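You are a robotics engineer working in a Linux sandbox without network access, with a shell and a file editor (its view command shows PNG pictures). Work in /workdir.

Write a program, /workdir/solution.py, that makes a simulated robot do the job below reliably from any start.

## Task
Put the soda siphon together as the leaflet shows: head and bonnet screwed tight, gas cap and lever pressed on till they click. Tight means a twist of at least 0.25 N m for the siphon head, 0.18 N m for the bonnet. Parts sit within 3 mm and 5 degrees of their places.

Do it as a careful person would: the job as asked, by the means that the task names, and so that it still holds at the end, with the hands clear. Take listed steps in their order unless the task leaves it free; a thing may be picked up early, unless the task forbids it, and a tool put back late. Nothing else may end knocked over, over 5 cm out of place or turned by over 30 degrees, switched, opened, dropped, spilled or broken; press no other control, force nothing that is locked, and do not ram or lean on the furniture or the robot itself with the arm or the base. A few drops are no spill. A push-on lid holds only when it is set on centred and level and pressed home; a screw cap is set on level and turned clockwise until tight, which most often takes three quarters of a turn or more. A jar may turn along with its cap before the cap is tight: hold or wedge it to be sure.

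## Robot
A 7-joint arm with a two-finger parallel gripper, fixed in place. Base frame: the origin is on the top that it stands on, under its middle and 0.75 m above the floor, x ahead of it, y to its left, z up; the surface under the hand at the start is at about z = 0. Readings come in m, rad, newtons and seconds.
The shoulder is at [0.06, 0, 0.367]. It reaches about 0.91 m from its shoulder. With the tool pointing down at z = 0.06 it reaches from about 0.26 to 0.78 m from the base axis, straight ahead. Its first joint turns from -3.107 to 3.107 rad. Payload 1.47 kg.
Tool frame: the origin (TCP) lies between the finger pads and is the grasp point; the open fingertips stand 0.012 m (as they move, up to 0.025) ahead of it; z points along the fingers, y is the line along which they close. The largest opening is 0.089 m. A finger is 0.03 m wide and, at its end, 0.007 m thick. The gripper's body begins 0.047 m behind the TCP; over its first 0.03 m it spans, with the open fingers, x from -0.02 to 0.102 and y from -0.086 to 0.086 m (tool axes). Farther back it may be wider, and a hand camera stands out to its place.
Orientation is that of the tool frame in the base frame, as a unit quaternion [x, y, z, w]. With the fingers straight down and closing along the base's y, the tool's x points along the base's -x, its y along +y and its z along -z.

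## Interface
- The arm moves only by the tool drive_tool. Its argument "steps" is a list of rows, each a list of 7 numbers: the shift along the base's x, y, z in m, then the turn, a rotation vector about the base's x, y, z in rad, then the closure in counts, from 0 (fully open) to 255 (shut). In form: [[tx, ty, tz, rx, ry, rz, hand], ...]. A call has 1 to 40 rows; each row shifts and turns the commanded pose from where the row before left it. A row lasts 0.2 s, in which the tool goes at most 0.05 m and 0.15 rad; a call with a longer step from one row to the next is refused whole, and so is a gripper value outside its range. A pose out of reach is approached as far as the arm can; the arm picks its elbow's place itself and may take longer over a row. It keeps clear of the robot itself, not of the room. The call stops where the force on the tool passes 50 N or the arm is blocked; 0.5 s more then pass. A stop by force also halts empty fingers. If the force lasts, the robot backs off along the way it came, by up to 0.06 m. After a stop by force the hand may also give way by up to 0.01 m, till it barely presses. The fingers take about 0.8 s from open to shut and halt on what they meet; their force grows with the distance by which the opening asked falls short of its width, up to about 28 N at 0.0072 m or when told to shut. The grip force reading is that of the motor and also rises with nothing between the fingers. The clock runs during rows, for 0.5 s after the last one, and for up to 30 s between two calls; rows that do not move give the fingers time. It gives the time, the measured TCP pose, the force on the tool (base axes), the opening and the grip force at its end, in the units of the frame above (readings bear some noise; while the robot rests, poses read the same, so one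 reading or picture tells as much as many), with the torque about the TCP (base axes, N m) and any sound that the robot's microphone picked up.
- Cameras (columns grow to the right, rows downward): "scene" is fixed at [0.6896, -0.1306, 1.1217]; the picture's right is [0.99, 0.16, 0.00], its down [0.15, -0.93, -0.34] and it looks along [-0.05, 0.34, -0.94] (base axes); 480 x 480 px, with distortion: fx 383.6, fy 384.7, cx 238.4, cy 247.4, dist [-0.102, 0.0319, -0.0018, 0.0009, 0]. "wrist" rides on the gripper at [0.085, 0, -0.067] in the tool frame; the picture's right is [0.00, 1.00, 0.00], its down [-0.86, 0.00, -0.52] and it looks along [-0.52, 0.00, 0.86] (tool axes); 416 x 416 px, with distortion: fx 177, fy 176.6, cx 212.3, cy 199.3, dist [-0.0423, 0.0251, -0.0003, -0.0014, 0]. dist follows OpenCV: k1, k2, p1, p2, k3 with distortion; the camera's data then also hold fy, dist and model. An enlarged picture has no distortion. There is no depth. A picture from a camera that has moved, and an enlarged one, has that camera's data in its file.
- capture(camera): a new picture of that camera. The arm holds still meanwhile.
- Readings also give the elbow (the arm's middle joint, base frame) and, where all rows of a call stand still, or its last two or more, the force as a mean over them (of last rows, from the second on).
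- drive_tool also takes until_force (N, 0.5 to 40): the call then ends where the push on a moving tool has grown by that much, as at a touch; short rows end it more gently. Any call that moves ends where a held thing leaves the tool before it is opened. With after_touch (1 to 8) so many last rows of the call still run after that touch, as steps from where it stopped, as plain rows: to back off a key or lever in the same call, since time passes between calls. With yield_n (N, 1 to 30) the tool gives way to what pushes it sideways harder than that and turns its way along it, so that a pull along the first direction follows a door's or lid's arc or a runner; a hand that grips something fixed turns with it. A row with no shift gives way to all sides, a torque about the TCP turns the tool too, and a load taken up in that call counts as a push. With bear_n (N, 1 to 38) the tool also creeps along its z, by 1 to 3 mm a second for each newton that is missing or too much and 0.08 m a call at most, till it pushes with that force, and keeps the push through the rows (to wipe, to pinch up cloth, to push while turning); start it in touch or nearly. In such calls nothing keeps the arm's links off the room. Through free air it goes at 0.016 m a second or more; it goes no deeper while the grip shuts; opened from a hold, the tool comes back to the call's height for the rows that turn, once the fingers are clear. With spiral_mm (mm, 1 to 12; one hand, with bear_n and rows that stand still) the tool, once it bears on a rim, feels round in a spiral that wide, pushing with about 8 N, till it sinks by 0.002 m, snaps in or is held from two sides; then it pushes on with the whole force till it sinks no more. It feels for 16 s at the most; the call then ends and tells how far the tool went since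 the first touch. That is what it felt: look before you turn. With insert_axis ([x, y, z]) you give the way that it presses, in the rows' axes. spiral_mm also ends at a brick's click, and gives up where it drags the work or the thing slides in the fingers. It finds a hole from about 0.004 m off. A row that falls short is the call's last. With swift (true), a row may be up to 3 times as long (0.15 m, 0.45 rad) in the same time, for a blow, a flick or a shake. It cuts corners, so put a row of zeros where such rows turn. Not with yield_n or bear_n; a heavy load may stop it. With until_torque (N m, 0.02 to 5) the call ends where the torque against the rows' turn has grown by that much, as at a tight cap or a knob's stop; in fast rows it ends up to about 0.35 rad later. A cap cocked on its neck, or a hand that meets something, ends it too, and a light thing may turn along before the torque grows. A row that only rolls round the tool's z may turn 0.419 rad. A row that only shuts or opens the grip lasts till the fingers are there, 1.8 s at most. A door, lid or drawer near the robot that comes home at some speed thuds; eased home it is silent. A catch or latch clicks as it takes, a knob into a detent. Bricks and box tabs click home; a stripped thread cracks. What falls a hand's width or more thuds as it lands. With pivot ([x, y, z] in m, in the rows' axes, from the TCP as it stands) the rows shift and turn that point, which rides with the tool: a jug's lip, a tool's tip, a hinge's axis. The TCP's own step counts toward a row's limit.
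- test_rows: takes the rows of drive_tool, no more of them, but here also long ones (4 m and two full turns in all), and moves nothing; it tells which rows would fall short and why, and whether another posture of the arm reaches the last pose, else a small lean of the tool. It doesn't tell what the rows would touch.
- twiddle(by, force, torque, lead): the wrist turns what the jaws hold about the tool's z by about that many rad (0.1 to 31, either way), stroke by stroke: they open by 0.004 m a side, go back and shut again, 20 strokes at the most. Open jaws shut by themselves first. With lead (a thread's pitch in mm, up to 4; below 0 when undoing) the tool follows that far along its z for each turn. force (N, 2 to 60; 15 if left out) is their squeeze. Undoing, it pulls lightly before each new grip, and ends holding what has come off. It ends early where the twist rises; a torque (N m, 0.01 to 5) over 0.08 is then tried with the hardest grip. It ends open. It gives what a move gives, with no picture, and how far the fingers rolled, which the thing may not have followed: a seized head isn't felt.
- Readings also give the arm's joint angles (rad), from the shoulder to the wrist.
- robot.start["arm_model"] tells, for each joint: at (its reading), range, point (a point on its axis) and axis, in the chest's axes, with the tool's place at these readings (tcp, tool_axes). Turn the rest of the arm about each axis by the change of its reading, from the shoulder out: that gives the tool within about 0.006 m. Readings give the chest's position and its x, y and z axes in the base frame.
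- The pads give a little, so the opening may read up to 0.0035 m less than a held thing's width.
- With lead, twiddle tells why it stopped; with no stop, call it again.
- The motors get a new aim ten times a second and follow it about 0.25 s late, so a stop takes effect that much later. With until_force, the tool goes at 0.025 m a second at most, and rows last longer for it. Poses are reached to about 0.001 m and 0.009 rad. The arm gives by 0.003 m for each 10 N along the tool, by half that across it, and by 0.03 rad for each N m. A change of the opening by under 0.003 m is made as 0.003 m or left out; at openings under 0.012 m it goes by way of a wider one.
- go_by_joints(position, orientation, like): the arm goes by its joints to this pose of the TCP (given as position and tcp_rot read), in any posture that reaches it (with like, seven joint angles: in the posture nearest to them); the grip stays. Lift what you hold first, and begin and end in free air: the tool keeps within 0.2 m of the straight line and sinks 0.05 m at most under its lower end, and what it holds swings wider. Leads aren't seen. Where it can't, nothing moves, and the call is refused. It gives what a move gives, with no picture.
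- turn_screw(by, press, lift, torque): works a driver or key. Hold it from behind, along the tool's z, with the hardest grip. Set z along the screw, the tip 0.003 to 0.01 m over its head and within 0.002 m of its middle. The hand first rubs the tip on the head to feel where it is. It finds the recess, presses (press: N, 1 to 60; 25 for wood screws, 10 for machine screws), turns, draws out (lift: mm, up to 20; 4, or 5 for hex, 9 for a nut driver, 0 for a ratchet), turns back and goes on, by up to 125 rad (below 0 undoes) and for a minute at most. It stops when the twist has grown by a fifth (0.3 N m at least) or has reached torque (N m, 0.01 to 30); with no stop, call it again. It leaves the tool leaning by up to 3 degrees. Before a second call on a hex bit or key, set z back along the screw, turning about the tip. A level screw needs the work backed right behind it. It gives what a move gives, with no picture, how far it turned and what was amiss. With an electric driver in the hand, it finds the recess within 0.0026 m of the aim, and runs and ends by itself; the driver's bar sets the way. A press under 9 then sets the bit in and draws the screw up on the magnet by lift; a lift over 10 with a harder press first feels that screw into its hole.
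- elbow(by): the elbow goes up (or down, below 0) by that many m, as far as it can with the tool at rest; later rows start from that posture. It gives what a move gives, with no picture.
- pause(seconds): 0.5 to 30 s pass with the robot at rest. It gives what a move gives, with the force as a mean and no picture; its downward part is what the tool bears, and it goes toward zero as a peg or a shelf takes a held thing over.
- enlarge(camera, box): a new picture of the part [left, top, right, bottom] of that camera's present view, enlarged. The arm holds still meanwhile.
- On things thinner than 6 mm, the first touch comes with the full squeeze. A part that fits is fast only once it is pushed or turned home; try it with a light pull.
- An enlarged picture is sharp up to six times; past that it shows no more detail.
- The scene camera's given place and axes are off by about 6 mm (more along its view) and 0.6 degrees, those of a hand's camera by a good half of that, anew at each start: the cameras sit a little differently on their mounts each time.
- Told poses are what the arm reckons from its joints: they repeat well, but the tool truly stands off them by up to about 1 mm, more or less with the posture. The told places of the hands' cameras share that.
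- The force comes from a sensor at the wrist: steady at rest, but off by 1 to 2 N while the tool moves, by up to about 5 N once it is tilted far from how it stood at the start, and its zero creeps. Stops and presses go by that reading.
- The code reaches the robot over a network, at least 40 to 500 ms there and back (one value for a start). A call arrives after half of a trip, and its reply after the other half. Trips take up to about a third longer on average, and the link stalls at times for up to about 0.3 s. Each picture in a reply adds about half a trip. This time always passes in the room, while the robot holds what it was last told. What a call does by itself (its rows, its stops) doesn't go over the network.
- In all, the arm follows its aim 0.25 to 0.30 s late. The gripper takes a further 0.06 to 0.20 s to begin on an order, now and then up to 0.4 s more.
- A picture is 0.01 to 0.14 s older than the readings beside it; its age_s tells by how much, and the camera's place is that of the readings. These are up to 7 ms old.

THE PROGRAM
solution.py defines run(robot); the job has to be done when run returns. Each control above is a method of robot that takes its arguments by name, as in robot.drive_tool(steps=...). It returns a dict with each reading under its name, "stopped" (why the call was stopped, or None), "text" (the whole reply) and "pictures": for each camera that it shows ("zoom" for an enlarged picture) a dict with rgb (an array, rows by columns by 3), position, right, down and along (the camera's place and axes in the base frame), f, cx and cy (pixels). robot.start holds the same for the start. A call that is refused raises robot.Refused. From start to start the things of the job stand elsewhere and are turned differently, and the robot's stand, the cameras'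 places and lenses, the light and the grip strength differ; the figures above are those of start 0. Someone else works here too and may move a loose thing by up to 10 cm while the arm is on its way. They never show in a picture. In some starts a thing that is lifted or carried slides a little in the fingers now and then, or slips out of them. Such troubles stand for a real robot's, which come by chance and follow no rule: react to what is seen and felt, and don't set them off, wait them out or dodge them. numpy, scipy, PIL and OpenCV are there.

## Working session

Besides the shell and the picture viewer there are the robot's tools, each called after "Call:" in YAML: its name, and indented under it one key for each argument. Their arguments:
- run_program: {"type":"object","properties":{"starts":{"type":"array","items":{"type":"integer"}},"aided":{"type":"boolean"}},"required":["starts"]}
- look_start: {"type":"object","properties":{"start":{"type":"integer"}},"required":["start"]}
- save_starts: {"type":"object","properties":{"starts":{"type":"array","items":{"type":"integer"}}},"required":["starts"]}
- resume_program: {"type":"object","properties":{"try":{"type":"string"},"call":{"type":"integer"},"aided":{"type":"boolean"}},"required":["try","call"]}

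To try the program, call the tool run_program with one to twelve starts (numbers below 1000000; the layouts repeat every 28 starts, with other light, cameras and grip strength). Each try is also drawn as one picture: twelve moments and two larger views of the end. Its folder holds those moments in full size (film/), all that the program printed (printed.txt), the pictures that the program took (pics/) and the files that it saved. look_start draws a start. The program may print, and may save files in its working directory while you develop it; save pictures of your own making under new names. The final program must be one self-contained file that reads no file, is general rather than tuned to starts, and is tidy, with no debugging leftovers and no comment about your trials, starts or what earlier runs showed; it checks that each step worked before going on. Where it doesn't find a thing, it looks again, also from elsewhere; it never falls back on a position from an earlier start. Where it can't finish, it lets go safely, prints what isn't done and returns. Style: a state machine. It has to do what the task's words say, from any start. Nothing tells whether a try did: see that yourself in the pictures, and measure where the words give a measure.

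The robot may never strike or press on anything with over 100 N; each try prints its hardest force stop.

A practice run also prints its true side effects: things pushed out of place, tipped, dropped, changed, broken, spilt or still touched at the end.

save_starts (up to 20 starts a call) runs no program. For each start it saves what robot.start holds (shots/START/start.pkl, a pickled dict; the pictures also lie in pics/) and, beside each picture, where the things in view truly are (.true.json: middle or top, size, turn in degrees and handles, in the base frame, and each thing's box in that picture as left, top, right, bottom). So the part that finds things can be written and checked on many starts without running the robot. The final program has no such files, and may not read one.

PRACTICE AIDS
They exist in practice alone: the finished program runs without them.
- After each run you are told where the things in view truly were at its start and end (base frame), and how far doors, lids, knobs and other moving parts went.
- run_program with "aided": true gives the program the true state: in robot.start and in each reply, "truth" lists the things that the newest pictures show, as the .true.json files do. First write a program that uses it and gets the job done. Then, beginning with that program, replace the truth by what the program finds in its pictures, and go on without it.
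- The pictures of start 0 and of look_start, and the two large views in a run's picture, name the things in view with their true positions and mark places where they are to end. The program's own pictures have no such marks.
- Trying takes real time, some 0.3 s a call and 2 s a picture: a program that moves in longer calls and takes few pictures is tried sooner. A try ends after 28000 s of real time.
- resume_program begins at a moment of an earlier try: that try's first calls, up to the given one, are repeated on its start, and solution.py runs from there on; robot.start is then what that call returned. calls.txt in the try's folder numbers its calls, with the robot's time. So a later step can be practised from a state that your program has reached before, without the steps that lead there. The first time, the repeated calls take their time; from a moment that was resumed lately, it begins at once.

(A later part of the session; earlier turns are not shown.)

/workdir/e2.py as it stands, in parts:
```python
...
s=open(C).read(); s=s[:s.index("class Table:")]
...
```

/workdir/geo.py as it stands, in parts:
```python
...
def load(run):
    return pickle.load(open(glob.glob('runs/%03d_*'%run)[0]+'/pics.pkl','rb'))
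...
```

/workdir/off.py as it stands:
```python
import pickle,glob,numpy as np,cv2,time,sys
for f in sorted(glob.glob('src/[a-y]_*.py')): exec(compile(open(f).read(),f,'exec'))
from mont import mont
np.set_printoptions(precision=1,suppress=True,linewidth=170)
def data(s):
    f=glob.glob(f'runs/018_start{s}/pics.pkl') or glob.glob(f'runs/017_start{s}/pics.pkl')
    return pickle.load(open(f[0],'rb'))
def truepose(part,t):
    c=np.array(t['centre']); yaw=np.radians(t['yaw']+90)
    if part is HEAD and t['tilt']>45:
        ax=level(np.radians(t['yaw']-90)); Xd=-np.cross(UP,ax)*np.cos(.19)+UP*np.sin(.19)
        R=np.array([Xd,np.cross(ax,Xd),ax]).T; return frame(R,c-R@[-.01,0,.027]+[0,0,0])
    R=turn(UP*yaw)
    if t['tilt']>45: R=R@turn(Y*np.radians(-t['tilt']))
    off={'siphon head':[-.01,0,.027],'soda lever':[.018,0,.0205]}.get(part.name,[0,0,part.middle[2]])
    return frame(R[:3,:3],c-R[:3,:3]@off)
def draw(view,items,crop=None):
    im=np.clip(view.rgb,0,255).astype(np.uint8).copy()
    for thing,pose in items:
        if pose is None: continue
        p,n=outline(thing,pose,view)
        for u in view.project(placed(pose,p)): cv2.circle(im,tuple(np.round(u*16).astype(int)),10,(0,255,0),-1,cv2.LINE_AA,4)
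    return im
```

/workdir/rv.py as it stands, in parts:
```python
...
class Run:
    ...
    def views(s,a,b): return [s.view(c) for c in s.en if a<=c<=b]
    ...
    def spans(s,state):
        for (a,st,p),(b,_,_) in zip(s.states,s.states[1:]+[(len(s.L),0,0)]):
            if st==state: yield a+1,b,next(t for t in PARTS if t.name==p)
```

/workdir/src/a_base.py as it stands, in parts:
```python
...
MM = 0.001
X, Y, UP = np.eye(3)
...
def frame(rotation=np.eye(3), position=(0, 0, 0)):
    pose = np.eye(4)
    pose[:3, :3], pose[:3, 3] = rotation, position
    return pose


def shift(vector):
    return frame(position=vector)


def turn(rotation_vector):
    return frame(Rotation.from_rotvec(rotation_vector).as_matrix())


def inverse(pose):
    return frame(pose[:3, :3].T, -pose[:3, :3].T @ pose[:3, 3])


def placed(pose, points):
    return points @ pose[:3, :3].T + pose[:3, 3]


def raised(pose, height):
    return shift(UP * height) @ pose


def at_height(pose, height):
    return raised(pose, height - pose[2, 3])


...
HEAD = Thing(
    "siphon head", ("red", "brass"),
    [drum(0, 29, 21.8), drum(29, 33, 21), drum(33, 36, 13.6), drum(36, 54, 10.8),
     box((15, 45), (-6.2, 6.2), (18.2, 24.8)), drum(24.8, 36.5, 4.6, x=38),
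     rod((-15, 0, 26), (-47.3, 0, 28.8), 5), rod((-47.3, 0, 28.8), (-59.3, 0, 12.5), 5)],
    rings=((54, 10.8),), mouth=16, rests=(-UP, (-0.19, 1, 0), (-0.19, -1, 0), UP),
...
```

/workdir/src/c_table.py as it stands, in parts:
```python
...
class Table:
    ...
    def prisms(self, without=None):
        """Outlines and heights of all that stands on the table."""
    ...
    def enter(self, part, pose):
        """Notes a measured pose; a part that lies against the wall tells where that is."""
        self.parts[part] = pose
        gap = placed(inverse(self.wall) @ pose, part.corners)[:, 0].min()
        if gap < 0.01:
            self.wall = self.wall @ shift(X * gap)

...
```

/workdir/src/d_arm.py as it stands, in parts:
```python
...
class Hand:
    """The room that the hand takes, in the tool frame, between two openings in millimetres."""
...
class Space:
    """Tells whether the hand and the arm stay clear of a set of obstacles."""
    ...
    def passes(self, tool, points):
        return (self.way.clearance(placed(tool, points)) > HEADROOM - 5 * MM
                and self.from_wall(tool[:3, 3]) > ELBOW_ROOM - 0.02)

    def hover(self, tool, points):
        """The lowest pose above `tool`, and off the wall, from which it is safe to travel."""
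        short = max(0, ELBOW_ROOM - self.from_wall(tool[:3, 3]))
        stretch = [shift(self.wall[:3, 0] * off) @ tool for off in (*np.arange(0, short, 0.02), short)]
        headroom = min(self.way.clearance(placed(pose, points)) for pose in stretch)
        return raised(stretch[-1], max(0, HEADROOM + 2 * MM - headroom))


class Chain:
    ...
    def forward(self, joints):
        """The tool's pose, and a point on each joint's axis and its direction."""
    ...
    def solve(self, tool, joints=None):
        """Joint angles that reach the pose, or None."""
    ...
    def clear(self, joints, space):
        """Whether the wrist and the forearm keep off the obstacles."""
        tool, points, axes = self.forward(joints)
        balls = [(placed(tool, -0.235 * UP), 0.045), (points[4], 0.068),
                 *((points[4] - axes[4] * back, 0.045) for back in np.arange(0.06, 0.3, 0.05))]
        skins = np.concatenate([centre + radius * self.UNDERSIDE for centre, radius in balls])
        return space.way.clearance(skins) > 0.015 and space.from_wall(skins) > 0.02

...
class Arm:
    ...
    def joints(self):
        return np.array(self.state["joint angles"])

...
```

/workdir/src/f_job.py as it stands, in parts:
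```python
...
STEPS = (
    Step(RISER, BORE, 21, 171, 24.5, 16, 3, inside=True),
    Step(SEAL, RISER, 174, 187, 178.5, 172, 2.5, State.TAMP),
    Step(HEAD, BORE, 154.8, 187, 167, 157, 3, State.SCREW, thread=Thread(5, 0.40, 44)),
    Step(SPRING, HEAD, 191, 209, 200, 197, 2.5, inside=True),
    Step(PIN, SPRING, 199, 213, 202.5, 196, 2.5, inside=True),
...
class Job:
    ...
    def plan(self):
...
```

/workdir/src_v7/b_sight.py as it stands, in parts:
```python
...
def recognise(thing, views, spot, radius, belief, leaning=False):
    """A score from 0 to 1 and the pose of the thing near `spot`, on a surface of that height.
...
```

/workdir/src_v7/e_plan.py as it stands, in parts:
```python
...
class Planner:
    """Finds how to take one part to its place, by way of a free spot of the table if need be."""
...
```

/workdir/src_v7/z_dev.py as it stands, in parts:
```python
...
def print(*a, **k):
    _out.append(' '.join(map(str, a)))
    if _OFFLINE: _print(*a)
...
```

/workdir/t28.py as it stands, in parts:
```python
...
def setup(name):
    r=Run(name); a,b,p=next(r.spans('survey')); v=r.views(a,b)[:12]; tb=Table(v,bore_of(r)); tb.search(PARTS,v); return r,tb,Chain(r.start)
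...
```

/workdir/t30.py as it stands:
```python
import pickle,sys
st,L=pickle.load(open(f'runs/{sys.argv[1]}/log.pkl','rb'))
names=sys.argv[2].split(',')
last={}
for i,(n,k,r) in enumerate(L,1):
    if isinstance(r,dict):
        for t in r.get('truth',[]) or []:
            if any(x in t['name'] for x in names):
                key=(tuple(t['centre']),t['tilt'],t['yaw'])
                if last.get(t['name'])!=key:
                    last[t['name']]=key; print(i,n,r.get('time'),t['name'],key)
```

```bash
cd /workdir; cat src/e_plan.py; grep -v "^    touch\|^    roll" runs/031_start33/dev.txt | awk '/locate siphon head/{f=1} f{print}' | head -30 | cut -c1-190
```

```text
# ----------------------------------------------------------------------------- planning grips

GAP = 0.011     # by which the fingers are opened wider than a part, before and after a grip


@dataclass
class Move:
    """A grip (the tool's pose in the part's frame) and the pose to which it takes the part."""
    grip: np.ndarray
    width: float
    goal: np.ndarray
    final: bool


def pad_places(hold, pitch, girth):
    """Places (x, z) for the middle of the fingertips' end on a hold, each with a cost.

    The steps take in the places where a corner just clears the table under a lying part and
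    under a standing one. The cost grows as less of the hold lies well inside the pads.
    """
    sin, cos = np.sin(pitch), np.cos(pitch)
    heights = np.arange(hold.low + 0.5, hold.high)
    for x, z in product((1.8 + 16 * abs(cos) - girth) % 3 + np.arange(-21, 16, 3),
                        (1.8 + 16 * sin - hold.low) % 3 + np.arange(hold.low - 18, hold.high + 16, 3)):
        aside, along = np.meshgrid(np.array([-2, 0, 2]) - x, heights - z)
        across, depth = aside * cos - along * sin, aside * sin + along * cos
        on_pad = (np.abs(across) < 15.3) & (depth > 0.7) & (depth < 30)
        if on_pad.all() if hold.facings else (on_pad.sum(axis=0) >= (2, 4, 2)).all():
            yield x, z, (ramp(on_pad.sum() / 3, 14, 0) + 0.02 * abs(across[on_pad].mean())
                         + 0.04 * abs(depth[on_pad].mean() - 8) ** 0.5)


@lru_cache(maxsize=1)
class Grips:
    """The ways to hold a part: straight from above, aslant, or by its ends, in order of cost."""

    def __init__(self, part):
        def rolls(degrees):
            return np.array([turn(UP * np.radians(angle)) for angle in degrees])

        def tool(width, x, z, pitch):
            return (shift(np.array([x, 0, z]) * MM) @ turn(Y * (np.pi + pitch))
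                    @ shift(-UP * fingertip(width)))

        width, flips = 2 * part.holds[0].radius * MM, rolls((0, 180))
        bases = rolls(range(0, 360, 10 if part.round else 180))
        entries = [(bases @ tool(width, 0, part.grip, 0), width, 0, -1)]
        for hold, pitch in product(part.holds, np.radians(range(0, 166, 15))):
            width = 2 * hold.radius * MM
            bases = shift(X * hold.x * MM) @ rolls(hold.facings or range(0, 360, 15))
            for (x, z, cost), flip in product(pad_places(hold, pitch, part.girth), flips):
                entries.append((bases @ tool(width, x, z, pitch) @ flip, width, pitch + 1e-3, cost))
        if part.ends:
            width = 2 * part.middle[2]
            bases = shift(part.middle) @ rolls(range(0, 360, 5)) @ turn(X * np.pi / 2)
            for x, z, flip in product(range(-13, 14), np.arange(2 - part.girth, part.ends - 2), flips):
                cost = 1 + abs(x) / 30 + ramp(part.ends - z, 12, 3)
                entries.append((bases @ tool(width, x, z, 0) @ flip, width, np.pi, cost))
        poses, *figures = zip(*entries)
        self.poses = np.concatenate(poses)
        self.widths, self.pitches, self.costs = np.repeat(figures, list(map(len, poses)), axis=1)


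def gripping(width):
    return Hand(round(width / MM), round((width + GAP) / MM))


class Planner:
    """Finds how to take one part to its place, by way of a free spot of the table if need be."""
    PATIENCE = 5000

    def __init__(self, part, table, chain, extra=()):
        self.part, self.chain, self.grips = part, chain, Grips(part)
        self.space = Space([*table.prisms(without=part), *extra], table.wall)
        self.spots = table.free_spots(chain.shoulder)
        self.upright = [down for down in part.rests if down[2] == -1]

    def resting_places(self, pose, rests):
        """Poses on the free spots; a round part on its end may come down on any of its sides."""
        spin = np.radians(165) * (self.part.round and abs(pose[2, 2]) > 0.95)
        choices = product(self.spots, rests, np.arange(12) * np.pi / 6)
        return [self.part.resting(down, yaw, spot) @ turn(UP * spin * number)
                for number, (spot, down, yaw) in enumerate(choices)]

    def rough_costs(self, pose, chosen):
        """Cost of some of the grips on the part in this pose; infinite if plainly impossible."""
        if len(chosen) > 10000:
            return np.concatenate([self.rough_costs(pose, half) for half in np.array_split(chosen, 2)])
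        tools, costs = pose @ self.grips.poses[chosen], np.full(len(chosen), np.inf)
        tilts, strains = np.arccos(np.clip(-tools[:, 2, 2], -1, 1)), self.chain.strain(tools)
        possible = ((tilts < np.where(tools[:, 2, 3] < 0.1, 1.4, 1.6))
                    & (strains < 0.99) & (strains > 0.25))
        for width in np.unique(self.grips.widths[chosen]):
            some = np.flatnonzero(possible & (self.grips.widths[chosen] == width))
            hand, rotations = gripping(width), tools[some, :3, :3].transpose(0, 2, 1)
            tips, knobs = (points @ rotations + tools[some, None, :3, 3]
                           for points in (hand.tips, hand.knobs))
            clear = (self.space.tight.clearance(tips) > 1.2 * MM) & (self.space.body.clearance(knobs) > 6 * MM)
            cost = (0.4 * tilts[some] ** 2 + ramp(tilts[some], 1.1, 1.6)
                    + 0.5 * (self.space.roomy.clearance(tips) < MM)
                    + 1.5 * ramp(strains[some], 0.92, 1) + ramp(strains[some], 0.45, 0.25))
            costs[some] = np.where(clear, cost, np.inf)
        return costs

    def room_for(self, pose, grip, width):
        """Whether the hand can come down on the part in this pose, shut, and leave again."""
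        tool, points = pose @ grip, placed(inverse(grip), self.part.surface)
        opened = round((width + GAP) / MM)
        return (self.space.admits(tool, gripping(width))
                and not Hand(round(width / MM) + 4, opened).contains(points)
                and not any(Hand(opened, opened).contains(points - tool[2, :3] * lift)
                            for lift in (0.005, 0.01, 0.02, 0.035)))

    def in_reach(self, pose, grip, width):
        tool = pose @ grip
        bulk = np.concatenate([opened_from(width).whole, placed(inverse(grip), self.part.corners)])
        return self.chain.descends(raised(self.space.hover(tool, bulk), 0.035), tool, self.space)

    def moves(self, pose, goals, final, steepest=np.pi):
        """The cheapest feasible move from the pose to each of the goals, the cheapest first."""
        chosen = np.flatnonzero(self.grips.pitches <= steepest)
        costs = self.grips.costs[chosen] + self.rough_costs(pose, chosen)
        chosen, costs = chosen[np.isfinite(costs)], costs[np.isfinite(costs)]
        totals = np.array([np.float32(costs + self.rough_costs(goal, chosen)) for goal in goals])
        options = np.flatnonzero(np.isfinite(totals))
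        takes, reached, served, patience = {}, {}, set(), self.PATIENCE

        def workable(place, where, index):
            grip, width = self.grips.poses[index], self.grips.widths[index]
            key = where, np.round(grip[:3, :3], 2).tobytes()
            if reached.get(key) is False or not self.room_for(place, grip, width):
                return False
            reached[key] = self.in_reach(place, grip, width)
            return reached[key]

        for option in options[np.argsort(totals.flat[options])]:
            where, index = option // len(chosen), chosen[option % len(chosen)]
            if where not in served and index not in takes:
                takes[index] = workable(pose, -1, index)
            if where not in served and takes[index]:
                if workable(goals[where], where, index):
                    served.add(where)
                    yield Move(self.grips.poses[index], self.grips.widths[index], goals[where], final)
                patience -= 1
                if patience == 0:
                    return

    def fetch(self, pose):
        """A move that brings the part to a free spot, or None."""
        places = self.resting_places(pose, self.upright if lean(pose) < 0.3 else self.part.rests)
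        return next(self.moves(pose, places, False), None)

    def plan(self, pose, goals, steepest, detours=2):
        """The first move on the shortest way from the pose to one of the goals, or None.

        Where the table is in the fingers' way, a part is let go just above it, or else tipped
        a little, so that it settles by itself.
        """
        for move in self.moves(pose, goals, True, steepest):
            return move
        stages = [*product([0], ((0, 0), (9, 0), (12, 0.5), (12, -0.5)), self.upright),
                  *product([1], ((0, 0), (9, 0)), self.part.rests)]
        for further, (gap, tip), down in (stage for stage in stages if stage[0] < detours):
            places = [raised(place @ turn(X * tip), gap * MM)
                      for place in self.resting_places(pose, [down])]
            for move in islice(self.moves(pose, places, False), 20):
                settled = raised(move.goal, -gap * MM) @ turn(X * -tip)
                if self.plan(settled, goals, steepest, further):
                    return move
        return None
[144 t=239] locate siphon head
    located sup 0.68  err [-0.5  1.2  0.2] lean 89.8/90 yaw -0.7
[152 t=250] plan siphon head
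    tilt 25>75 width 21.6 final False goal [456.7  45.4   0. ]
[152 t=250] pick siphon head
    pre-grasp sup 0.81 moved [ 1.1 -0.8  0.2] err [0.6 0.4 0.4] lean 89.8/90 yaw -1.5
    grip 21.2 21.9 F [0.  0.  0.2]
[162 t=269] set_down siphon head
      heard thud at call 164
siphon head, SET_DOWN: a move was cut short (stopped in row 6: the held thing left the tool; the commanded pose is now the measured one)
[164 t=273] recover siphon head
[167 t=277] survey siphon head
    siphon head [913.7 401.5] e4 | valve spring [654.   35.2] e1 | valve pin [618.   50.7] e1 | bonnet [481.3 130.2] e1 | gas cap [529.   34.8] e1 | soda lever [444.4 -77.1] e1
[184 t=291] locate siphon head
    located sup 0.45  err [6.9 1.4 0.2] lean 0.7/0 yaw -11.3
[190 t=313] plan siphon head
siphon head, PLAN: there is no way to take it
[190 t=313] recover siphon head
[190 t=313] survey siphon head
    siphon head [913.4 401.6] e4 | valve spring [654.   34.7] e1 | valve pin [617.9  50.9] e1 | bonnet [481.4 130.4] e1 | gas cap [528.9  34.9] e1 | soda lever [444.4 -76.9] e1
[206 t=328] locate siphon head
    located sup 0.40  err [ -5.5 -11.6   0.1] lean 0.2/0 yaw 179.9
[212 t=353] plan siphon head
siphon head, PLAN: there is no way to take it
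[212 t=353] recover siphon head
[212 t=353] survey siphon head
    siphon head [913.6 401.6] e4 | valve spring [653.9  34.9] e1 | valve pin [617.8  50.7] e1 | bonnet [481.1 130.3] e2 | gas cap [528.8  34.8] e1 | soda lever [444.2 -77. ] e1
[228 t=369] locate siphon head
    located sup 0.42  err [6.7 1.4 0.2] lean 0.7/0 yaw -10.8
[234 t=394] plan siphon head
```

```bash
cd /workdir; sed -n 155,170p runs/031_start33/calls.txt | cut -c1-250; python3 t30.py 031_start33 "siphon head" | tail -12 | cut -c1-200 | head -12; python3 - <<'E'
from rv import *
r=Run('031_start33')
for i in range(156,166):
    n,k,res=r.L[i-1]
    print(i,n,res['position'],res['opening'],res['stopped'],res.get('heard'),[ (t['centre'],t['tilt']) for t in res.get('truth') or [] if t['name']=='siphon head'])
E
```

```text
155 258.3 s drive_tool
156 258.4 s enlarge
157 261.2 s drive_tool
158 264.4 s drive_tool
159 265.3 s drive_tool
160 266.2 s drive_tool
161 267.2 s drive_tool
162 269.0 s drive_tool
163 270.1 s drive_tool
164 272.7 s drive_tool
165 274.6 s drive_tool
166 275.5 s drive_tool
167 276.9 s drive_tool
168 279.1 s go_by_joints
169 281.1 s go_by_joints
170 281.2 s enlarge
1 go_by_joints 1.5 siphon head ((0.615, 0.322, 0.02), 90, 99.0)
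162 drive_tool 269.0 siphon head ((0.615, 0.322, 0.02), 90, 98.0)
163 drive_tool 270.1 siphon head ((0.615, 0.322, 0.05), 90, 98.0)
164 drive_tool 272.7 siphon head ((0.862, 0.422, 0.044), 63, 111.0)
165 drive_tool 274.6 siphon head ((0.912, 0.399, 0.027), 0, 145.0)Traceback (most recent call last):
  File "<stdin>", line 5, in <module>
KeyError: 'position'
```

View /workdir/runs/031_start33/film.png

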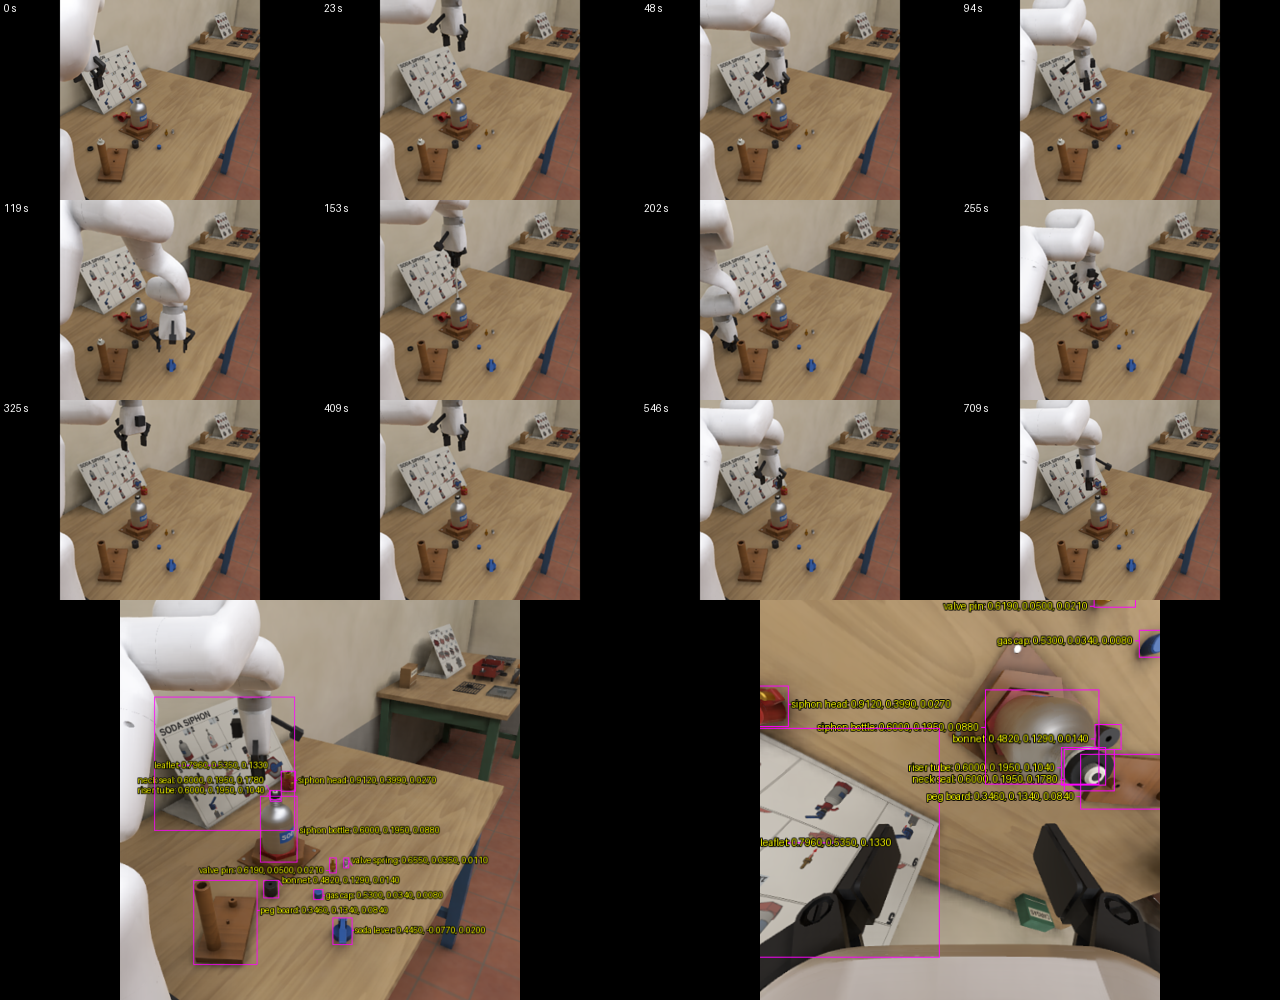

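```bash
cd /workdir; cat > t41.py <<'E'
import pickle,glob,re,sys,numpy as np
np.set_printoptions(precision=0,suppress=True,linewidth=170)
n=0
for d in sorted(sum((glob.glob(f'runs/{a}_start*') for a in sys.argv[1:]),[])):
    try: s,L=pickle.load(open(d+'/log.pkl','rb'))
    except Exception: continue
    txt=open(d+'/dev.txt').read(); n+=1
    st=[(int(a),b,c) for a,b,c in re.findall(r'^\[(\d+) t=\d+\] (\w+) (.*)$',txt,re.M)]
    if 'CHAOS' in txt: continue
    for i,(nm,k,r) in enumerate(L):
        if isinstance(r,tuple): continue
        if 'left the tool' in str(r.get('stopped')) or 'thud' in str(r.get('heard')):
            a,state,part=[x for x in st if x[0]<=i][-1]
            if state in('press','tamp','let_go') : continue
            m=re.findall(r'\[%d t=\d+\] %s.*\n(?:.*\n)*?.*?%s \[(.*?)\]'%(a,state,part),txt)
            tr=[t for _,_,rr in L[i:i+12] if not isinstance(rr,tuple) for t in rr.get('truth') or [] if t['name']==part]
            end=np.array(tr[-1]['centre'])*1000 if tr else None
            p=np.array(r['position'])*1000
            print(d[5:],i+1,nm[:5],state,part,'tool',p,'heard',r.get('heard'),'->',end,'' if end is None else round(np.hypot(*(end-p)[:2])))
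print(n)
E
python3 t41.py 025 026 027 029 030 031
```

```text
025_start18 71 drive place riser tube tool [322. 234. 345.] heard thud -> [322. 235. 101.] 1
025_start18 135 drive set_down neck seal tool [179. -37.  60.] heard None -> [180. -38.   4.] 1
025_start18 267 drive place siphon head tool [572. 223.  73.] heard None -> [569. 224.  27.] 4
025_start6 89 drive pick neck seal tool [713. 262.  27.] heard None -> [599. 245. 178.] 115
025_start6 120 drive set_down siphon head tool [623.  97. 123.] heard None -> [468. 114.  27.] 156
026_start11 78 drive place riser tube tool [527. 182. 216.] heard None -> [527. 180. 104.] 2
026_start14 70 go_by set_down valve pin tool [ 572. -154.   54.] heard None -> [ 543. -224.    8.] 75
026_start14 102 go_by set_down valve pin tool [ 583. -100.   55.] heard None -> [534. -56.   8.] 66
026_start14 135 go_by set_down valve pin tool [ 556. -112.   94.] heard None -> [596. -91.   8.] 46
026_start14 261 go_by set_down siphon head tool [465. -61. 103.] heard None -> [448. -80.  27.] 26
026_start15 98 drive pick neck seal tool [ 387. -133.   28.] heard None -> [ 527. -110.  178.] 142
026_start17 96 drive place neck seal tool [236. 250.  37.] heard None -> [236. 250.   4.] 0
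026_start17 498 drive set_down soda lever tool [264. 115.  76.] heard None -> [231. 115.  20.] 33
029_start34 154 drive set_down siphon head tool [624.  97.  83.] heard None -> [594. 115.  20.] 34
029_start34 317 go_by place valve pin tool [578. 269. 298.] heard thud -> [456. 389.   8.] 171
029_start35 138 go_by place neck seal tool [475. 261. 262.] heard thud -> [505. 415.  13.] 157
029_start35 297 go_by set_down siphon head tool [720. 120.  96.] heard None -> [741. 187.  18.] 71
029_start39 112 drive set_down neck seal tool [723. 427.  54.] heard None -> [730. 428.   4.] 7
030_start24 76 drive set_down soda lever tool [377. 449. 190.] heard thud -> None 
030_start26 79 drive place riser tube tool [221. 452. 375.] heard thud -> None 
031_start31 312 drive place neck seal tool [498. 179.  38.] heard None -> [498. 178.   4.] 1
031_start33 164 drive set_down siphon head tool [649. 312. 268.] heard thud -> [912. 399.  27.] 277
031_start42 104 drive place neck seal tool [ 405. -143.   38.] heard None -> [ 405. -143.    4.] 0
031_start42 176 go_by set_down siphon head tool [ 377. -301.  215.] heard thud -> [ 205. -450.   24.] 228
031_start42 399 drive set_down siphon head tool [ 170. -431.  120.] heard None -> [ 234. -454.   20.] 68
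031_start42 678 go_by place gas cap tool [ 254. -384.  236.] heard thud -> [ 214. -442.    9.] 70
031_start42 793 go_by set_down gas cap tool [ 266. -334.  191.] heard thud -> [ 329. -243.    8.] 111
031_start54 131 drive pick neck seal tool [ 37. 390.  28.] heard None -> [449. 295. 195.] 423
54
```

```bash
cd /workdir; python3 - <<'E'
from rv import *
r=Run('031_start31')
for i in range(99,116):
    n,k,res=r.L[i-1]
    print(i,n,{a:b for a,b in k.items() if a!='steps'},len(k.get('steps',[])),k.get('steps',[[0]*7])[0][6],np.array(res.get('position',[0]))*1000,res.get('opening'),res.get('grip_force'),str(res['stopped'])[:40])
E
```

```text
99 drive_tool {} 2 186.6554054054054 [499.1 179.3  54.1] 0.0243 2.1 None
100 drive_tool {} 3 186.6554054054054 [498.7 179.4 134.5] 0.0243 2.4 None
101 go_by_joints {'position': [0.44990973575754584, 0.2953623549729353, 0.3212861429339515], 'like': [0.645403035004758, 0.06885010427975512, 6.745575035209946e-05, 1.9773205511224616, 0.007905928603182979, 1.0930018318284394, -2.508239357552184], 'orientation': [-0.004218768028596988, 0.9999841452830751, 0.0035451957668039607, -0.0011587777067798772]} 0 0 [449.6 295.9 321.6] 0.0243 2.3 None
102 drive_tool {} 3 186.6554054054054 [450.7 294.6 240.8] 0.0243 2.2 None
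103 enlarge {'camera': 'wrist', 'box': [178, 202, 246, 270]} 0 0 [0] None None None
104 drive_tool {'until_force': 4.5} 5 186.6554054054054 [448.7 296.2 218.3] 0.0243 2.3 None
105 drive_tool {} 1 186.6554054054054 [449.9 294.9 218.4] 0.0243 2.8 None
106 drive_tool {} 1 186.6554054054054 [449.8 295.  218.5] 0.0243 2.0 None
107 drive_tool {} 2 186.6554054054054 [449.8 295.  218.4] 0.0243 2.4 None
108 drive_tool {'until_force': 2.5} 10 186.6554054054054 [450.6 295.5 211.6] 0.0255 4.3 stopped in row 6: the force on the tool 
109 drive_tool {'until_force': 4.5} 2 186.6554054054054 [450.7 295.2 218.2] 0.0258 6.4 None
110 drive_tool {} 1 186.6554054054054 [450.5 295.2 218. ] 0.0258 6.1 None
111 drive_tool {} 1 186.6554054054054 [451.5 295.4 219.2] 0.0258 5.6 None
112 drive_tool {} 1 186.6554054054054 [451.6 295.4 217.7] 0.0258 5.6 None
113 drive_tool {} 2 186.6554054054054 [451.6 295.5 218. ] 0.0258 6.4 None
114 drive_tool {'until_force': 2.5} 10 186.6554054054054 [451.5 295.4 211. ] 0.0258 5.5 stopped in row 5: the force on the tool 
115 drive_tool {'until_force': 4.5} 2 186.6554054054054 [450.5 296.6 218.6] 0.0258 5.7 None
```

```bash
cd /workdir; cp solution.py sol_keep.py; cat > solution.py <<'E'
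import numpy as np
def run(robot):
    c=186.6554
    def show(tag,r):
        print(tag,np.round(np.array(r['position'])*1000,1),r['opening'],r['grip_force'],r['contact_force'],str(r['stopped'])[:30],[(t['centre'],t['tilt']) for t in r.get('truth') or [] if t['name'] in('neck seal','riser tube')])
        return r
    r=show('start',robot.start)
    for F in (2.5,3.5,5,7,10):
        z=r['position'][2]; n=int((z-0.2)/0.002)+1
        r=show(F,robot.drive_tool(steps=[[0,0,(0.2-z)/n,0,0,0,c]]*n,until_force=F))
        if r['position'][2]<0.204: break
    robot.enlarge(camera='wrist',box=[178,202,246,270])
E
```

```text
(no output)
```

Call:
resume_program:
  try: "031_start31"
  call: 107
  aided: true

```text
start 31: the program ran to its end; ended at 183 s after 3 calls; force stops 0; side effects: sif seal is still touched; picture: runs/032_start31/film.png
truly, at the start (base frame, m): riser tube middle [0.256, 0.459, 0.101], turned -6.0 degrees; neck seal middle [0.499, 0.179, 0.004], turned 87.0 degrees; valve spring middle [0.456, 0.197, 0.011], turned 117.0 degrees; valve pin middle [0.335, 0.212, 0.021], turned -62.0 degrees; siphon head middle [0.643, 0.377, 0.02], turned 133.0 degrees; bonnet middle [0.589, 0.176, 0.014], turned 131.0 degrees; gas cap middle [0.57, 0.231, 0.008], turned 82.0 degrees; soda lever middle [0.735, 0.252, 0.02], turned 65.0 degrees; peg board middle [0.309, 0.439, 0.084], turned -6.0 degrees; siphon bottle middle [0.45, 0.295, 0.088], turned 0.0 degrees; gas cartridge box middle [0.03, 0.645, 0.036], turned 6.0 degrees
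truly, at the end (base frame, m): riser tube middle [0.45, 0.295, 0.104], turned 0.0 degrees; neck seal middle [0.45, 0.295, 0.178], turned 89.0 degrees; valve spring middle [0.456, 0.197, 0.011], turned 117.0 degrees; valve pin middle [0.335, 0.212, 0.021], turned -62.0 degrees; siphon head middle [0.643, 0.377, 0.02], turned 133.0 degrees; bonnet middle [0.589, 0.176, 0.014], turned 131.0 degrees; gas cap middle [0.57, 0.231, 0.008], turned 82.0 degrees; soda lever middle [0.735, 0.252, 0.02], turned 65.0 degrees; siphon bottle middle [0.45, 0.295, 0.088], turned 0.0 degrees; peg board middle [0.309, 0.439, 0.084], turned -6.0 degrees
start [450.1 295.  218.3] 0.0243 1.9 [0.1, -0.1, 0.5] None [([0.45, 0.295, 0.104], 0), ([0.45, 0.295, 0.196], 1)]
2.5 [450.4 295.4 211.6] 0.0255 4.7 [0.0, -0.5, 0.3] stopped in row 6: the force on [([0.45, 0.295, 0.104], 0), ([0.451, 0.295, 0.189], 4)]
3.5 [450.  295.4 201.1] 0.0258 5.8 [0.6, 0.2, 2.0] None [([0.45, 0.295, 0.104], 0), ([0.45, 0.296, 0.178], 3)]
```

```bash
cd /workdir; cp sol_keep.py solution.py; for s in 43 30; do grep -v "^    touch\|^    roll" runs/031_start$s/dev.txt | awk '/locate siphon head/{f=1} f{print} /screw siphon head/{exit}' | cut -c1-170 | head -50; echo ======; done
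```

```text
[122 t=219] locate siphon head
    located sup 1.09  err [ 0.6 -0.1 -0. ] lean 90.1/90 yaw -0.6
[129 t=230] plan siphon head
    tilt 37>75 width 21.6 final False goal [557.2 200.4   0. ]
[129 t=230] pick siphon head
    pre-grasp sup 0.91 moved [-0.3 -0.4  0.1] err [ 0.3 -0.5  0.1] lean 90.1/90 yaw -1.3
    grip 22.0 22.1 F [ 0.  -0.2  0. ]
[137 t=246] set_down siphon head
siphon head, SET_DOWN: there is no clear way for the arm
[138 t=247] recover siphon head
[138 t=247] set_down siphon head
    held sups [0.77, 0.36, 0.38, 0.35] open 22.0 moved [-0.2  0.   0.4] before: err [ 0.1 -0.8  0.3] lean 90.0/90 yaw -3.6 after: err [-0.1 -0.8  0.7] lean 90.0/90 yaw -3
[147 t=260] locate siphon head
    located sup 0.85  err [ 0.1 -0.6 -0. ] lean 89.9/90 yaw -0.5
[155 t=273] plan siphon head
    tilt 37>75 width 21.6 final False goal [557.2 200.4   0. ]
[155 t=273] pick siphon head
    pre-grasp sup 0.90 moved [-0.5 -0.3  0.1] err [-0.4 -0.9  0.1] lean 89.9/90 yaw -1.0
    grip 22.0 27.0 F [0.1 0.1 0.1]
[163 t=290] set_down siphon head
siphon head, SET_DOWN: there is no clear way for the arm
[164 t=291] recover siphon head
[164 t=291] set_down siphon head
    held sups [0.68, 0.36, 0.37, 0.38] open 22.0 moved [-0.2 -0.1  0.5] before: err [ 0.5 -0.8  0.3] lean 89.9/90 yaw -1.5 after: err [ 0.3 -0.9  0.7] lean 89.9/90 yaw -1
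[173 t=304] locate siphon head
    located sup 1.01  err [ 0.4  0.  -0.8] lean 90.0/90 yaw -0.6
[181 t=317] plan siphon head
    tilt 30>70 width 21.6 final False goal [ 391.8 -279.5   12. ]
[181 t=317] pick siphon head
    pre-grasp sup 0.91 moved [-0.7  0.2  0.1] err [-0.4  0.3 -0.8] lean 90.0/90 yaw -1.2
    grip 22.0 27.4 F [-0.1  0.   0. ]
[188 t=333] set_down siphon head
    held sups [0.37, 0.38, 0.47, 0.36] open 22.0 moved [0. 0. 0.] before: err [ 0.4 -0.9 -0.1] lean 28.5/29 yaw 0.0 after: err [ 0.4 -0.9 -0.1] lean 28.5/29 yaw 0.0
[200 t=352] locate siphon head
    located sup 0.46  err [0.2 1.8 0.1] lean 0.3/0 yaw 0.6
[208 t=364] plan siphon head
    tilt 0>0 width 43.6 final True goal [ 526.4 -109.6  157. ]
[208 t=364] pick siphon head
    pre-grasp sup 0.58 moved [-0.5 -1.1  0.1] err [-0.2  0.6  0.2] lean 0.3/0 yaw 0.3
    grip 44.0 26.9 F [ 0.1 -0.1  0.1]
[214 t=383] place siphon head
    held sups [0.69, 0.59, 0.46, 0.53] open 44.0 moved [-0.7  0.2 -0.9] before: err [ 1.6 -1.7  0.4] lean 0.1/0 yaw 0.0 after: err [ 0.9 -1.5 -0.5] lean 0.4/0 yaw -0.4
[223 t=402] screw siphon head
======
[124 t=197] locate siphon head
    located sup 0.68  err [-0.6  0.8  0.3] lean 89.3/90 yaw -0.6
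[130 t=206] plan siphon head
    tilt 35>60 width 21.6 final False goal [550.9 -19.    0. ]
[130 t=206] pick siphon head
    pre-grasp sup 0.79 moved [-0.5 -0.2  0.2] err [-1.1  0.6  0.6] lean 89.3/90 yaw -1.3
    grip 21.1 20.8 F [0.2 0.4 0.3]
[139 t=222] set_down siphon head
      refused go_by_joints it found no way there; nothing moved
siphon head, SET_DOWN: it found no way there; nothing moved
[143 t=226] recover siphon head
[143 t=226] set_down siphon head
    held sups [0.28, 0.3, 0.2, 0.18] open 20.7 moved [0. 0. 0.] before: err [ 0.3 -0.5  0.8] lean 89.4/90 yaw -3.5 after: err [ 0.3 -0.5  0.8] lean 89.4/90 yaw -3.5
[151 t=235] locate siphon head
    located sup 0.70  err [-0.1  0.2 -0.4] lean 89.3/90 yaw -0.3
[159 t=245] plan siphon head
    tilt 46>45 width 21.6 final False goal [209.5 369.5   0. ]
[159 t=245] pick siphon head
    pre-grasp sup 0.89 moved [-0.   0.7  0.1] err [-0.2  0.9 -0.3] lean 89.2/90 yaw -0.6
    grip 21.1 20.0 F [-0.1 -0.1  0. ]
[168 t=259] set_down siphon head
    held sups [0.78, 0.73, 0.31, 0.28] open 21.1 moved [ 0.3 -0.4 -0.6] before: err [-1.4  0.9  1.1] lean 0.4/1 yaw -0.1 after: err [-1.1  0.4  0.4] lean 0.4/1 yaw 1.2
[183 t=277] locate siphon head
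    located sup 0.58  err [-1.3  0.1  0.1] lean 0.2/0 yaw -0.5
[190 t=287] plan siphon head
    tilt 0>0 width 43.6 final True goal [385.5 110.9 157. ]
[190 t=287] pick siphon head
    pre-grasp sup 0.71 moved [0.3 0.3 0.2] err [-1.   0.4  0.3] lean 0.1/0 yaw -0.4
    grip 44.1 27.2 F [ 0.2 -0.1  0. ]
[196 t=297] place siphon head
    held sups [0.78, 0.48, 0.32, 0.46] open 44.1 moved [-0.1 -0.   1.1] before: err [-0.7  0.6 -0.2] lean 0.4/1 yaw -0.8 after: err [-0.9  0.6  0.9] lean 0.3/1 yaw -0.8
[206 t=309] screw siphon head
======
```

```bash
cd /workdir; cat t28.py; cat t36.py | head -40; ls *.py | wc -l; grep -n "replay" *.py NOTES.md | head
```

```text
from t25 import *
def chain(tb,ch,p,pose):
    st=next(s for s in STEPS if s.part is p); base=at_height(shift(tb.bore),0)
    old=dict(tb.parts); wall=tb.wall
    for s in STEPS[:STEPS.index(st)]: tb.parts[s.part]=base@shift((s.offset*MM,0,s.seat*MM))
    seat=base@shift((st.offset*MM,0,max(st.seat,st.deepest)*MM)); goals=[seat@turn(UP*a) for a in (np.arange(12)*np.pi/6 if p is not LEVER else [0])]
    t0=time.time(); w=''
    for k in range(4):
        tb.enter(p,pose); m=Planner(p,tb,ch).plan(pose,goals,1.58*st.inside)
        if m is None: w+=' FAIL'; break
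        tl=lambda P:round(np.degrees(np.pi-lean(P@m.grip)))
        w+=f' {tl(pose)}>{tl(m.goal)} w{m.width*1000:.0f}'+('' if m.final else ('L' if lean(m.goal)>.6 else 'T' if lean(m.goal)>.1 else 'S')+'^'*round(p.foot(m.goal)/.009))
        if m.final: break
        pose=raised(m.goal,-p.foot(m.goal)) if not .4<lean(m.goal)<.6 else p.resting(-UP,heading(m.goal[:3,0]),m.goal[:3,3]*[1,1,0])
    tb.parts=old; tb.wall=wall
    return f'{p.name[-4:]}{w} {time.time()-t0:.0f}s'
def setup(name):
    r=Run(name); a,b,p=next(r.spans('survey')); v=r.views(a,b)[:12]; tb=Table(v,bore_of(r)); tb.search(PARTS,v); return r,tb,Chain(r.start)
if __name__=='__main__':
  for name in sys.argv[1:]:
    r,tb,ch=setup(name); W=tb.wall
    print(name,'wall',placed(inverse(W),tb.bore)[0],np.degrees(wrapped(4*(heading(W[:3,0])-heading(tb.fixtures[BOTTLE][:3,0])))/4))
    spot=tb.free_spots(ch.shoulder)[0]; wy=heading(W[:3,0])
    print('  open:',' | '.join(chain(tb,ch,p,p.resting(d,1.0,spot)) for p,d in ((SEAL,X),(CAP,X),(PIN,X),(SPRING,X),(LEVER,LEVER.rests[1]),(LEVER,LEVER.rests[2]),(LEVER,LEVER.rests[3]),(LEVER,LEVER.rests[4]),(CAP,UP),(BONNET,UP))),flush=True)
    foot=W[:3,3]+W[:3,1]*(placed(inverse(W),np.array([.3,0,0]))[1] if name[-2:]=='14' else 0)*0
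    print('  wall:',foot*1000,' | '.join(chain(tb,ch,p,p.resting(X,wy+np.pi/2+a,foot+W[:3,0]*(p.girth*MM+np.sin(a)*p.middle[2]))) for p,a in ((SEAL,0),(CAP,0),(CAP,.3),(BONNET,0),(BONNET,1.57),(CAP,1.57))),flush=True)
    Bd=tb.fixtures[BOARD]; by=heading(Bd[:3,0])
    print('  board:',' | '.join(chain(tb,ch,p,p.resting(X,by,placed(Bd,np.array([.05,.045+p.girth*MM,0])))) for p in (SEAL,CAP,BONNET,SPRING,PIN)),flush=True)
from t28 import *
np.set_printoptions(precision=3)
r,tb,ch=setup('030_start26')
print({k.name:(placed(v,k.middle)*1000).round() for k,v in tb.parts.items()})
del tb.parts[RISER]
for p,down,xy in [(SEAL,-UP,(.141,.222)),(SEAL,-UP,(.135,.21)),(CAP,-UP,(.141,.222)),(SPRING,-UP,(.141,.222)),(BONNET,X,(.141,.222)),(PIN,-UP,(.141,.222)),(LEVER,-UP,(.141,.222))]:
    old=dict(tb.parts); tb.parts.pop(SEAL,0)
    pose=p.resting(down,0,np.array([*xy,0])); print(xy,chain(tb,ch,p,pose))
    tb.parts[p]=pose; m=Planner(p,tb,ch).fetch(pose)
    if m: t=pose@m.grip; h=gripping(m.width); print('   ',t[:3,2],t[:3,0],t[:3,3],drawn_back(t,h.fingers)[:3,3],from_shelf(placed(t,h.whole)),ch.solve(t))
    tb.parts=old
h=Relief(tb.prisms(),0).at(tb.grid)
im=np.dstack([np.clip(h/0.28,0,1)*255,tb.bare*120,(tb.wooden<0)*200]).astype(np.uint8)
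Image.fromarray(im[::-1,::-1]).save('m.png')
77
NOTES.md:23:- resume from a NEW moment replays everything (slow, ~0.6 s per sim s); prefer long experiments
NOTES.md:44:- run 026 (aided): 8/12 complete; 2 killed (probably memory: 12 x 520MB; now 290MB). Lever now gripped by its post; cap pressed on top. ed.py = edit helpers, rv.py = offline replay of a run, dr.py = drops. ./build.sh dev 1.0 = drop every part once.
```

```bash
cd /workdir; cat > t42.py <<'E'
from t28 import *
np.set_printoptions(precision=2)
name,call=sys.argv[1],int(sys.argv[2])
r,tb,ch=setup(name)
base=at_height(shift(tb.bore),0)
for s in STEPS[:2]: tb.parts[s.part]=base@shift((0,0,s.seat*MM))
pose=tb.parts[HEAD]
a,b,p=[x for x in r.spans('locate') if x[2] is HEAD][0]
sc,pose=recognise(HEAD,r.views(a,b),placed(pose,HEAD.middle)*(1,1,0),0.02,lambda p:1); tb.enter(HEAD,pose)
seat=base@shift((0,0,.157)); goals=[seat@turn(UP*a) for a in np.arange(12)*np.pi/6]
m=Planner(HEAD,tb,ch).plan(pose,goals,0)
print(m.goal[:3,3],(pose@m.grip)[:3,3],(pose@m.grip)[:3,2],(m.goal@m.grip)[:3,2],(m.goal@m.grip)[:3,0])
sp=Space(tb.prisms(HEAD),tb.wall)
held=inverse(m.grip); load=placed(held,HEAD.corners); bulk=np.concatenate([Hand(22,22).whole,load])
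st=r.L[call-1][2]; cur=frame(Rotation.from_quat(st['tcp_rot']).as_matrix(),st['position']); J=np.array(st['joint angles'])
print(cur[:3,3],J)
goal=sp.hover(m.goal@m.grip,bulk)
def levels(pose,seed):
    poses=[raised(sp.hover(pose,bulk),l) for l in np.arange(0,.4,.04)]
    return [(p,j) for p in poses if (j:=ch.solve(p,seed)) is not None]
A,B=levels(cur,J),levels(goal,None)
for p,j in A: print('A',p[2,3].round(2),j)
for p,j in B: print('B',p[2,3].round(2),j)
for (p,s),(q,e) in [(A[0],B[0]),(A[-1],B[-1]),(A[len(A)//2],B[len(B)//2])]:
    print([(ch.forward(j)[0][:3,3].round(2),sp.passes(ch.forward(j)[0],bulk),ch.clear(j,sp)) for j in np.linspace(s,e,8)])
E
python3 t42.py 031_start43 138 | sed 's/np.True_/T/g;s/np.False_/F/g;s/array//g'
```

```text
[0.56 0.2  0.  ] [ 0.74 -0.28  0.04] [ 0.41  0.45 -0.79] [ 0.68 -0.68 -0.26] [ 0.18 -0.18  0.97]
[ 0.74 -0.28  0.07] [-0.57  1.28  0.04  0.88  0.74  1.    0.11]
A 0.07 [-0.57  1.28  0.04  0.88  0.74  1.    0.11]
A 0.11 [-0.58  1.19  0.04  0.94  0.73  1.02  0.14]
A 0.15 [-0.58  1.11  0.04  0.98  0.71  1.06  0.17]
A 0.19 [-0.58  1.04  0.04  0.98  0.7   1.1   0.21]
A 0.23 [-0.59  0.99  0.04  0.97  0.68  1.16  0.26]
A 0.27 [-0.59  0.95  0.04  0.92  0.66  1.22  0.31]
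A 0.31 [-0.59  0.94  0.04  0.84  0.64  1.3   0.37]
A 0.35 [-0.6   0.96  0.04  0.7   0.62  1.4   0.44]
B 0.09 [ 0.86  0.9  -0.01  1.85 -1.4   1.35  2.74]
B 0.13 [ 0.86  0.79 -0.01  1.91 -1.39  1.36  2.69]
B 0.17 [ 0.86  0.68 -0.01  1.96 -1.38  1.37  2.63]
B 0.21 [ 0.87  0.58 -0.01  2.   -1.37  1.38  2.57]
B 0.25 [ 0.87  0.48 -0.01  2.02 -1.35  1.4   2.5 ]
B 0.29 [ 0.87  0.4  -0.01  2.03 -1.34  1.42  2.42]
B 0.33 [ 0.87  0.32 -0.01  2.03 -1.33  1.44  2.34]
B 0.37 [ 0.88  0.25 -0.01  2.01 -1.31  1.47  2.26]
B 0.41 [ 0.88  0.19 -0.01  1.99 -1.3   1.49  2.17]
B 0.45 [ 0.88  0.14 -0.01  1.94 -1.3   1.52  2.09]
[(([ 0.74, -0.28,  0.07]), T, T), (([ 0.71, -0.15,  0.02]), F, T), (([ 0.66, -0.06, -0.  ]), F, F), (([ 0.6 , -0.  , -0.01]), F, F), (([ 0.57,  0.04, -0.  ]), F, T), (([0.55, 0.08, 0.02]), F, T), (([0.55, 0.13, 0.06]), F, T), (([0.54, 0.22, 0.09]), T, T)]
[(([ 0.74, -0.28,  0.35]), T, T), (([ 0.73, -0.17,  0.32]), T, T), (([ 0.7 , -0.08,  0.31]), F, T), (([ 0.66, -0.01,  0.31]), F, T), (([0.63, 0.04, 0.33]), T, T), (([0.6 , 0.09, 0.36]), T, T), (([0.58, 0.15, 0.4 ]), T, T), (([0.54, 0.22, 0.45]), T, T)]
[(([ 0.74, -0.28,  0.23]), T, T), (([ 0.71, -0.16,  0.19]), T, T), (([ 0.67, -0.07,  0.17]), F, T), (([ 0.63, -0.01,  0.17]), F, T), (([0.6 , 0.04, 0.18]), F, T), (([0.58, 0.08, 0.21]), T, T), (([0.56, 0.14, 0.25]), T, T), (([0.54, 0.22, 0.29]), T, T)]
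```

```bash
cd /workdir; python3 - <<'E'
from rv import *
np.set_printoptions(precision=2)
r=Run('031_start30')
for i in range(139,145):
    n,k,res=r.L[i-1]
    print(i,n,np.array(k.get('position',[])),np.array(k.get('like',[])),res if isinstance(res,tuple) else (np.array(res['position']),np.array(res['joint angles'])))
print(r.start['arm_model']['range'])
E
grep -h "refused" runs/0{25,26,27,28,29,30,31}_*/dev.txt | sort | uniq -c; grep -hv "^[ \[]" runs/0{29,30,31}_*/dev.txt | grep -v "^calls\|put together" | sed -E 's/\(.*//; s/[0-9.]+ mm//; s/off by.*//' | sort | uniq -c | sort -rn
```

```text
139 drive_tool [] [] (array([0.28, 0.29, 0.04]), array([ 1.14,  0.46, -0.  ,  2.51, -1.54,  0.6 , -0.92]))
140 drive_tool [] [] (array([0.28, 0.28, 0.06]), array([ 1.13,  0.36,  0.01,  2.56, -1.46,  0.61, -1.02]))
141 drive_tool [] [] (array([0.28, 0.28, 0.1 ]), array([ 1.11,  0.2 ,  0.04,  2.62, -1.31,  0.63, -1.18]))
142 go_by_joints [0.32 0.27 0.11] [ 0.76  0.13 -0.02  2.7  -0.91  0.16 -0.78] (array([0.32, 0.27, 0.11]), array([ 0.75,  0.13, -0.02,  2.7 , -0.92,  0.15, -0.77]))
143 go_by_joints [0.45 0.2  0.18] [ 0.38  0.07 -0.06  2.78 -0.51 -0.3  -0.37] ('refused', 'it found no way there; nothing moved')
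144 drive_tool [] [] (array([0.32, 0.27, 0.11]), array([ 0.75,  0.13, -0.02,  2.7 , -0.92,  0.15, -0.78]))
[[-3.05433, 3.05433], [-2.02458, 2.05949], [-3.05433, 3.05433], [-0.05236, 3.15905], [-3.05433, 3.05433], [-1.65806, 3.10669], [-3.05433, 3.05433]]
      2       refused go_by_joints it found no way there; nothing moved
     13 neck seal, PLAN: there is no way to take it
     10 siphon head, PLAN: there is no way to take it
     10 neck seal, LOCATE: it is not where it was seen
      9 gas cap, PLACE: it does not go on
      7 siphon head, LOCATE: it is not where it was seen
      5 siphon head, SET_DOWN: a move was cut short 
      3 neck seal, PLACE: a move was cut short 
      2 valve spring, PLAN: there is no way to take it
      2 valve spring, LOCATE: it is not where it was seen
      2 siphon head, SET_DOWN: there is no clear way for the arm
      2 neck seal, PLACE: it does not go on
      2 neck seal, PICK: it has been moved
      2 neck seal, CHECK: it is not home; 
      2 Not done: neck seal, siphon head, valve spring, valve pin, bonnet, gas cap, soda lever
      1 valve pin, PLACE: a move was cut short 
      1 soda lever, SET_DOWN: a move was cut short 
      1 soda lever, PLACE: it does not go on
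      1 siphon head, SET_DOWN: it found no way there; nothing moved
      1 siphon head, PICK: it has been moved
      1 riser tube, PLACE: a move was cut short 
      1 neck seal, SET_DOWN: a move was cut short 
      1 gas cap, SET_DOWN: a move was cut short 
      1 gas cap, PLAN: there is no way to take it
      1 gas cap, PLACE: a move was cut short 
      1 gas cap, LOCATE: it is not where it was seen
      1 bonnet, PICK: the arm falls short
      1 Not done: siphon head, valve spring, valve pin, bonnet, gas cap, soda lever
      1 Not done: gas cap, soda lever
```

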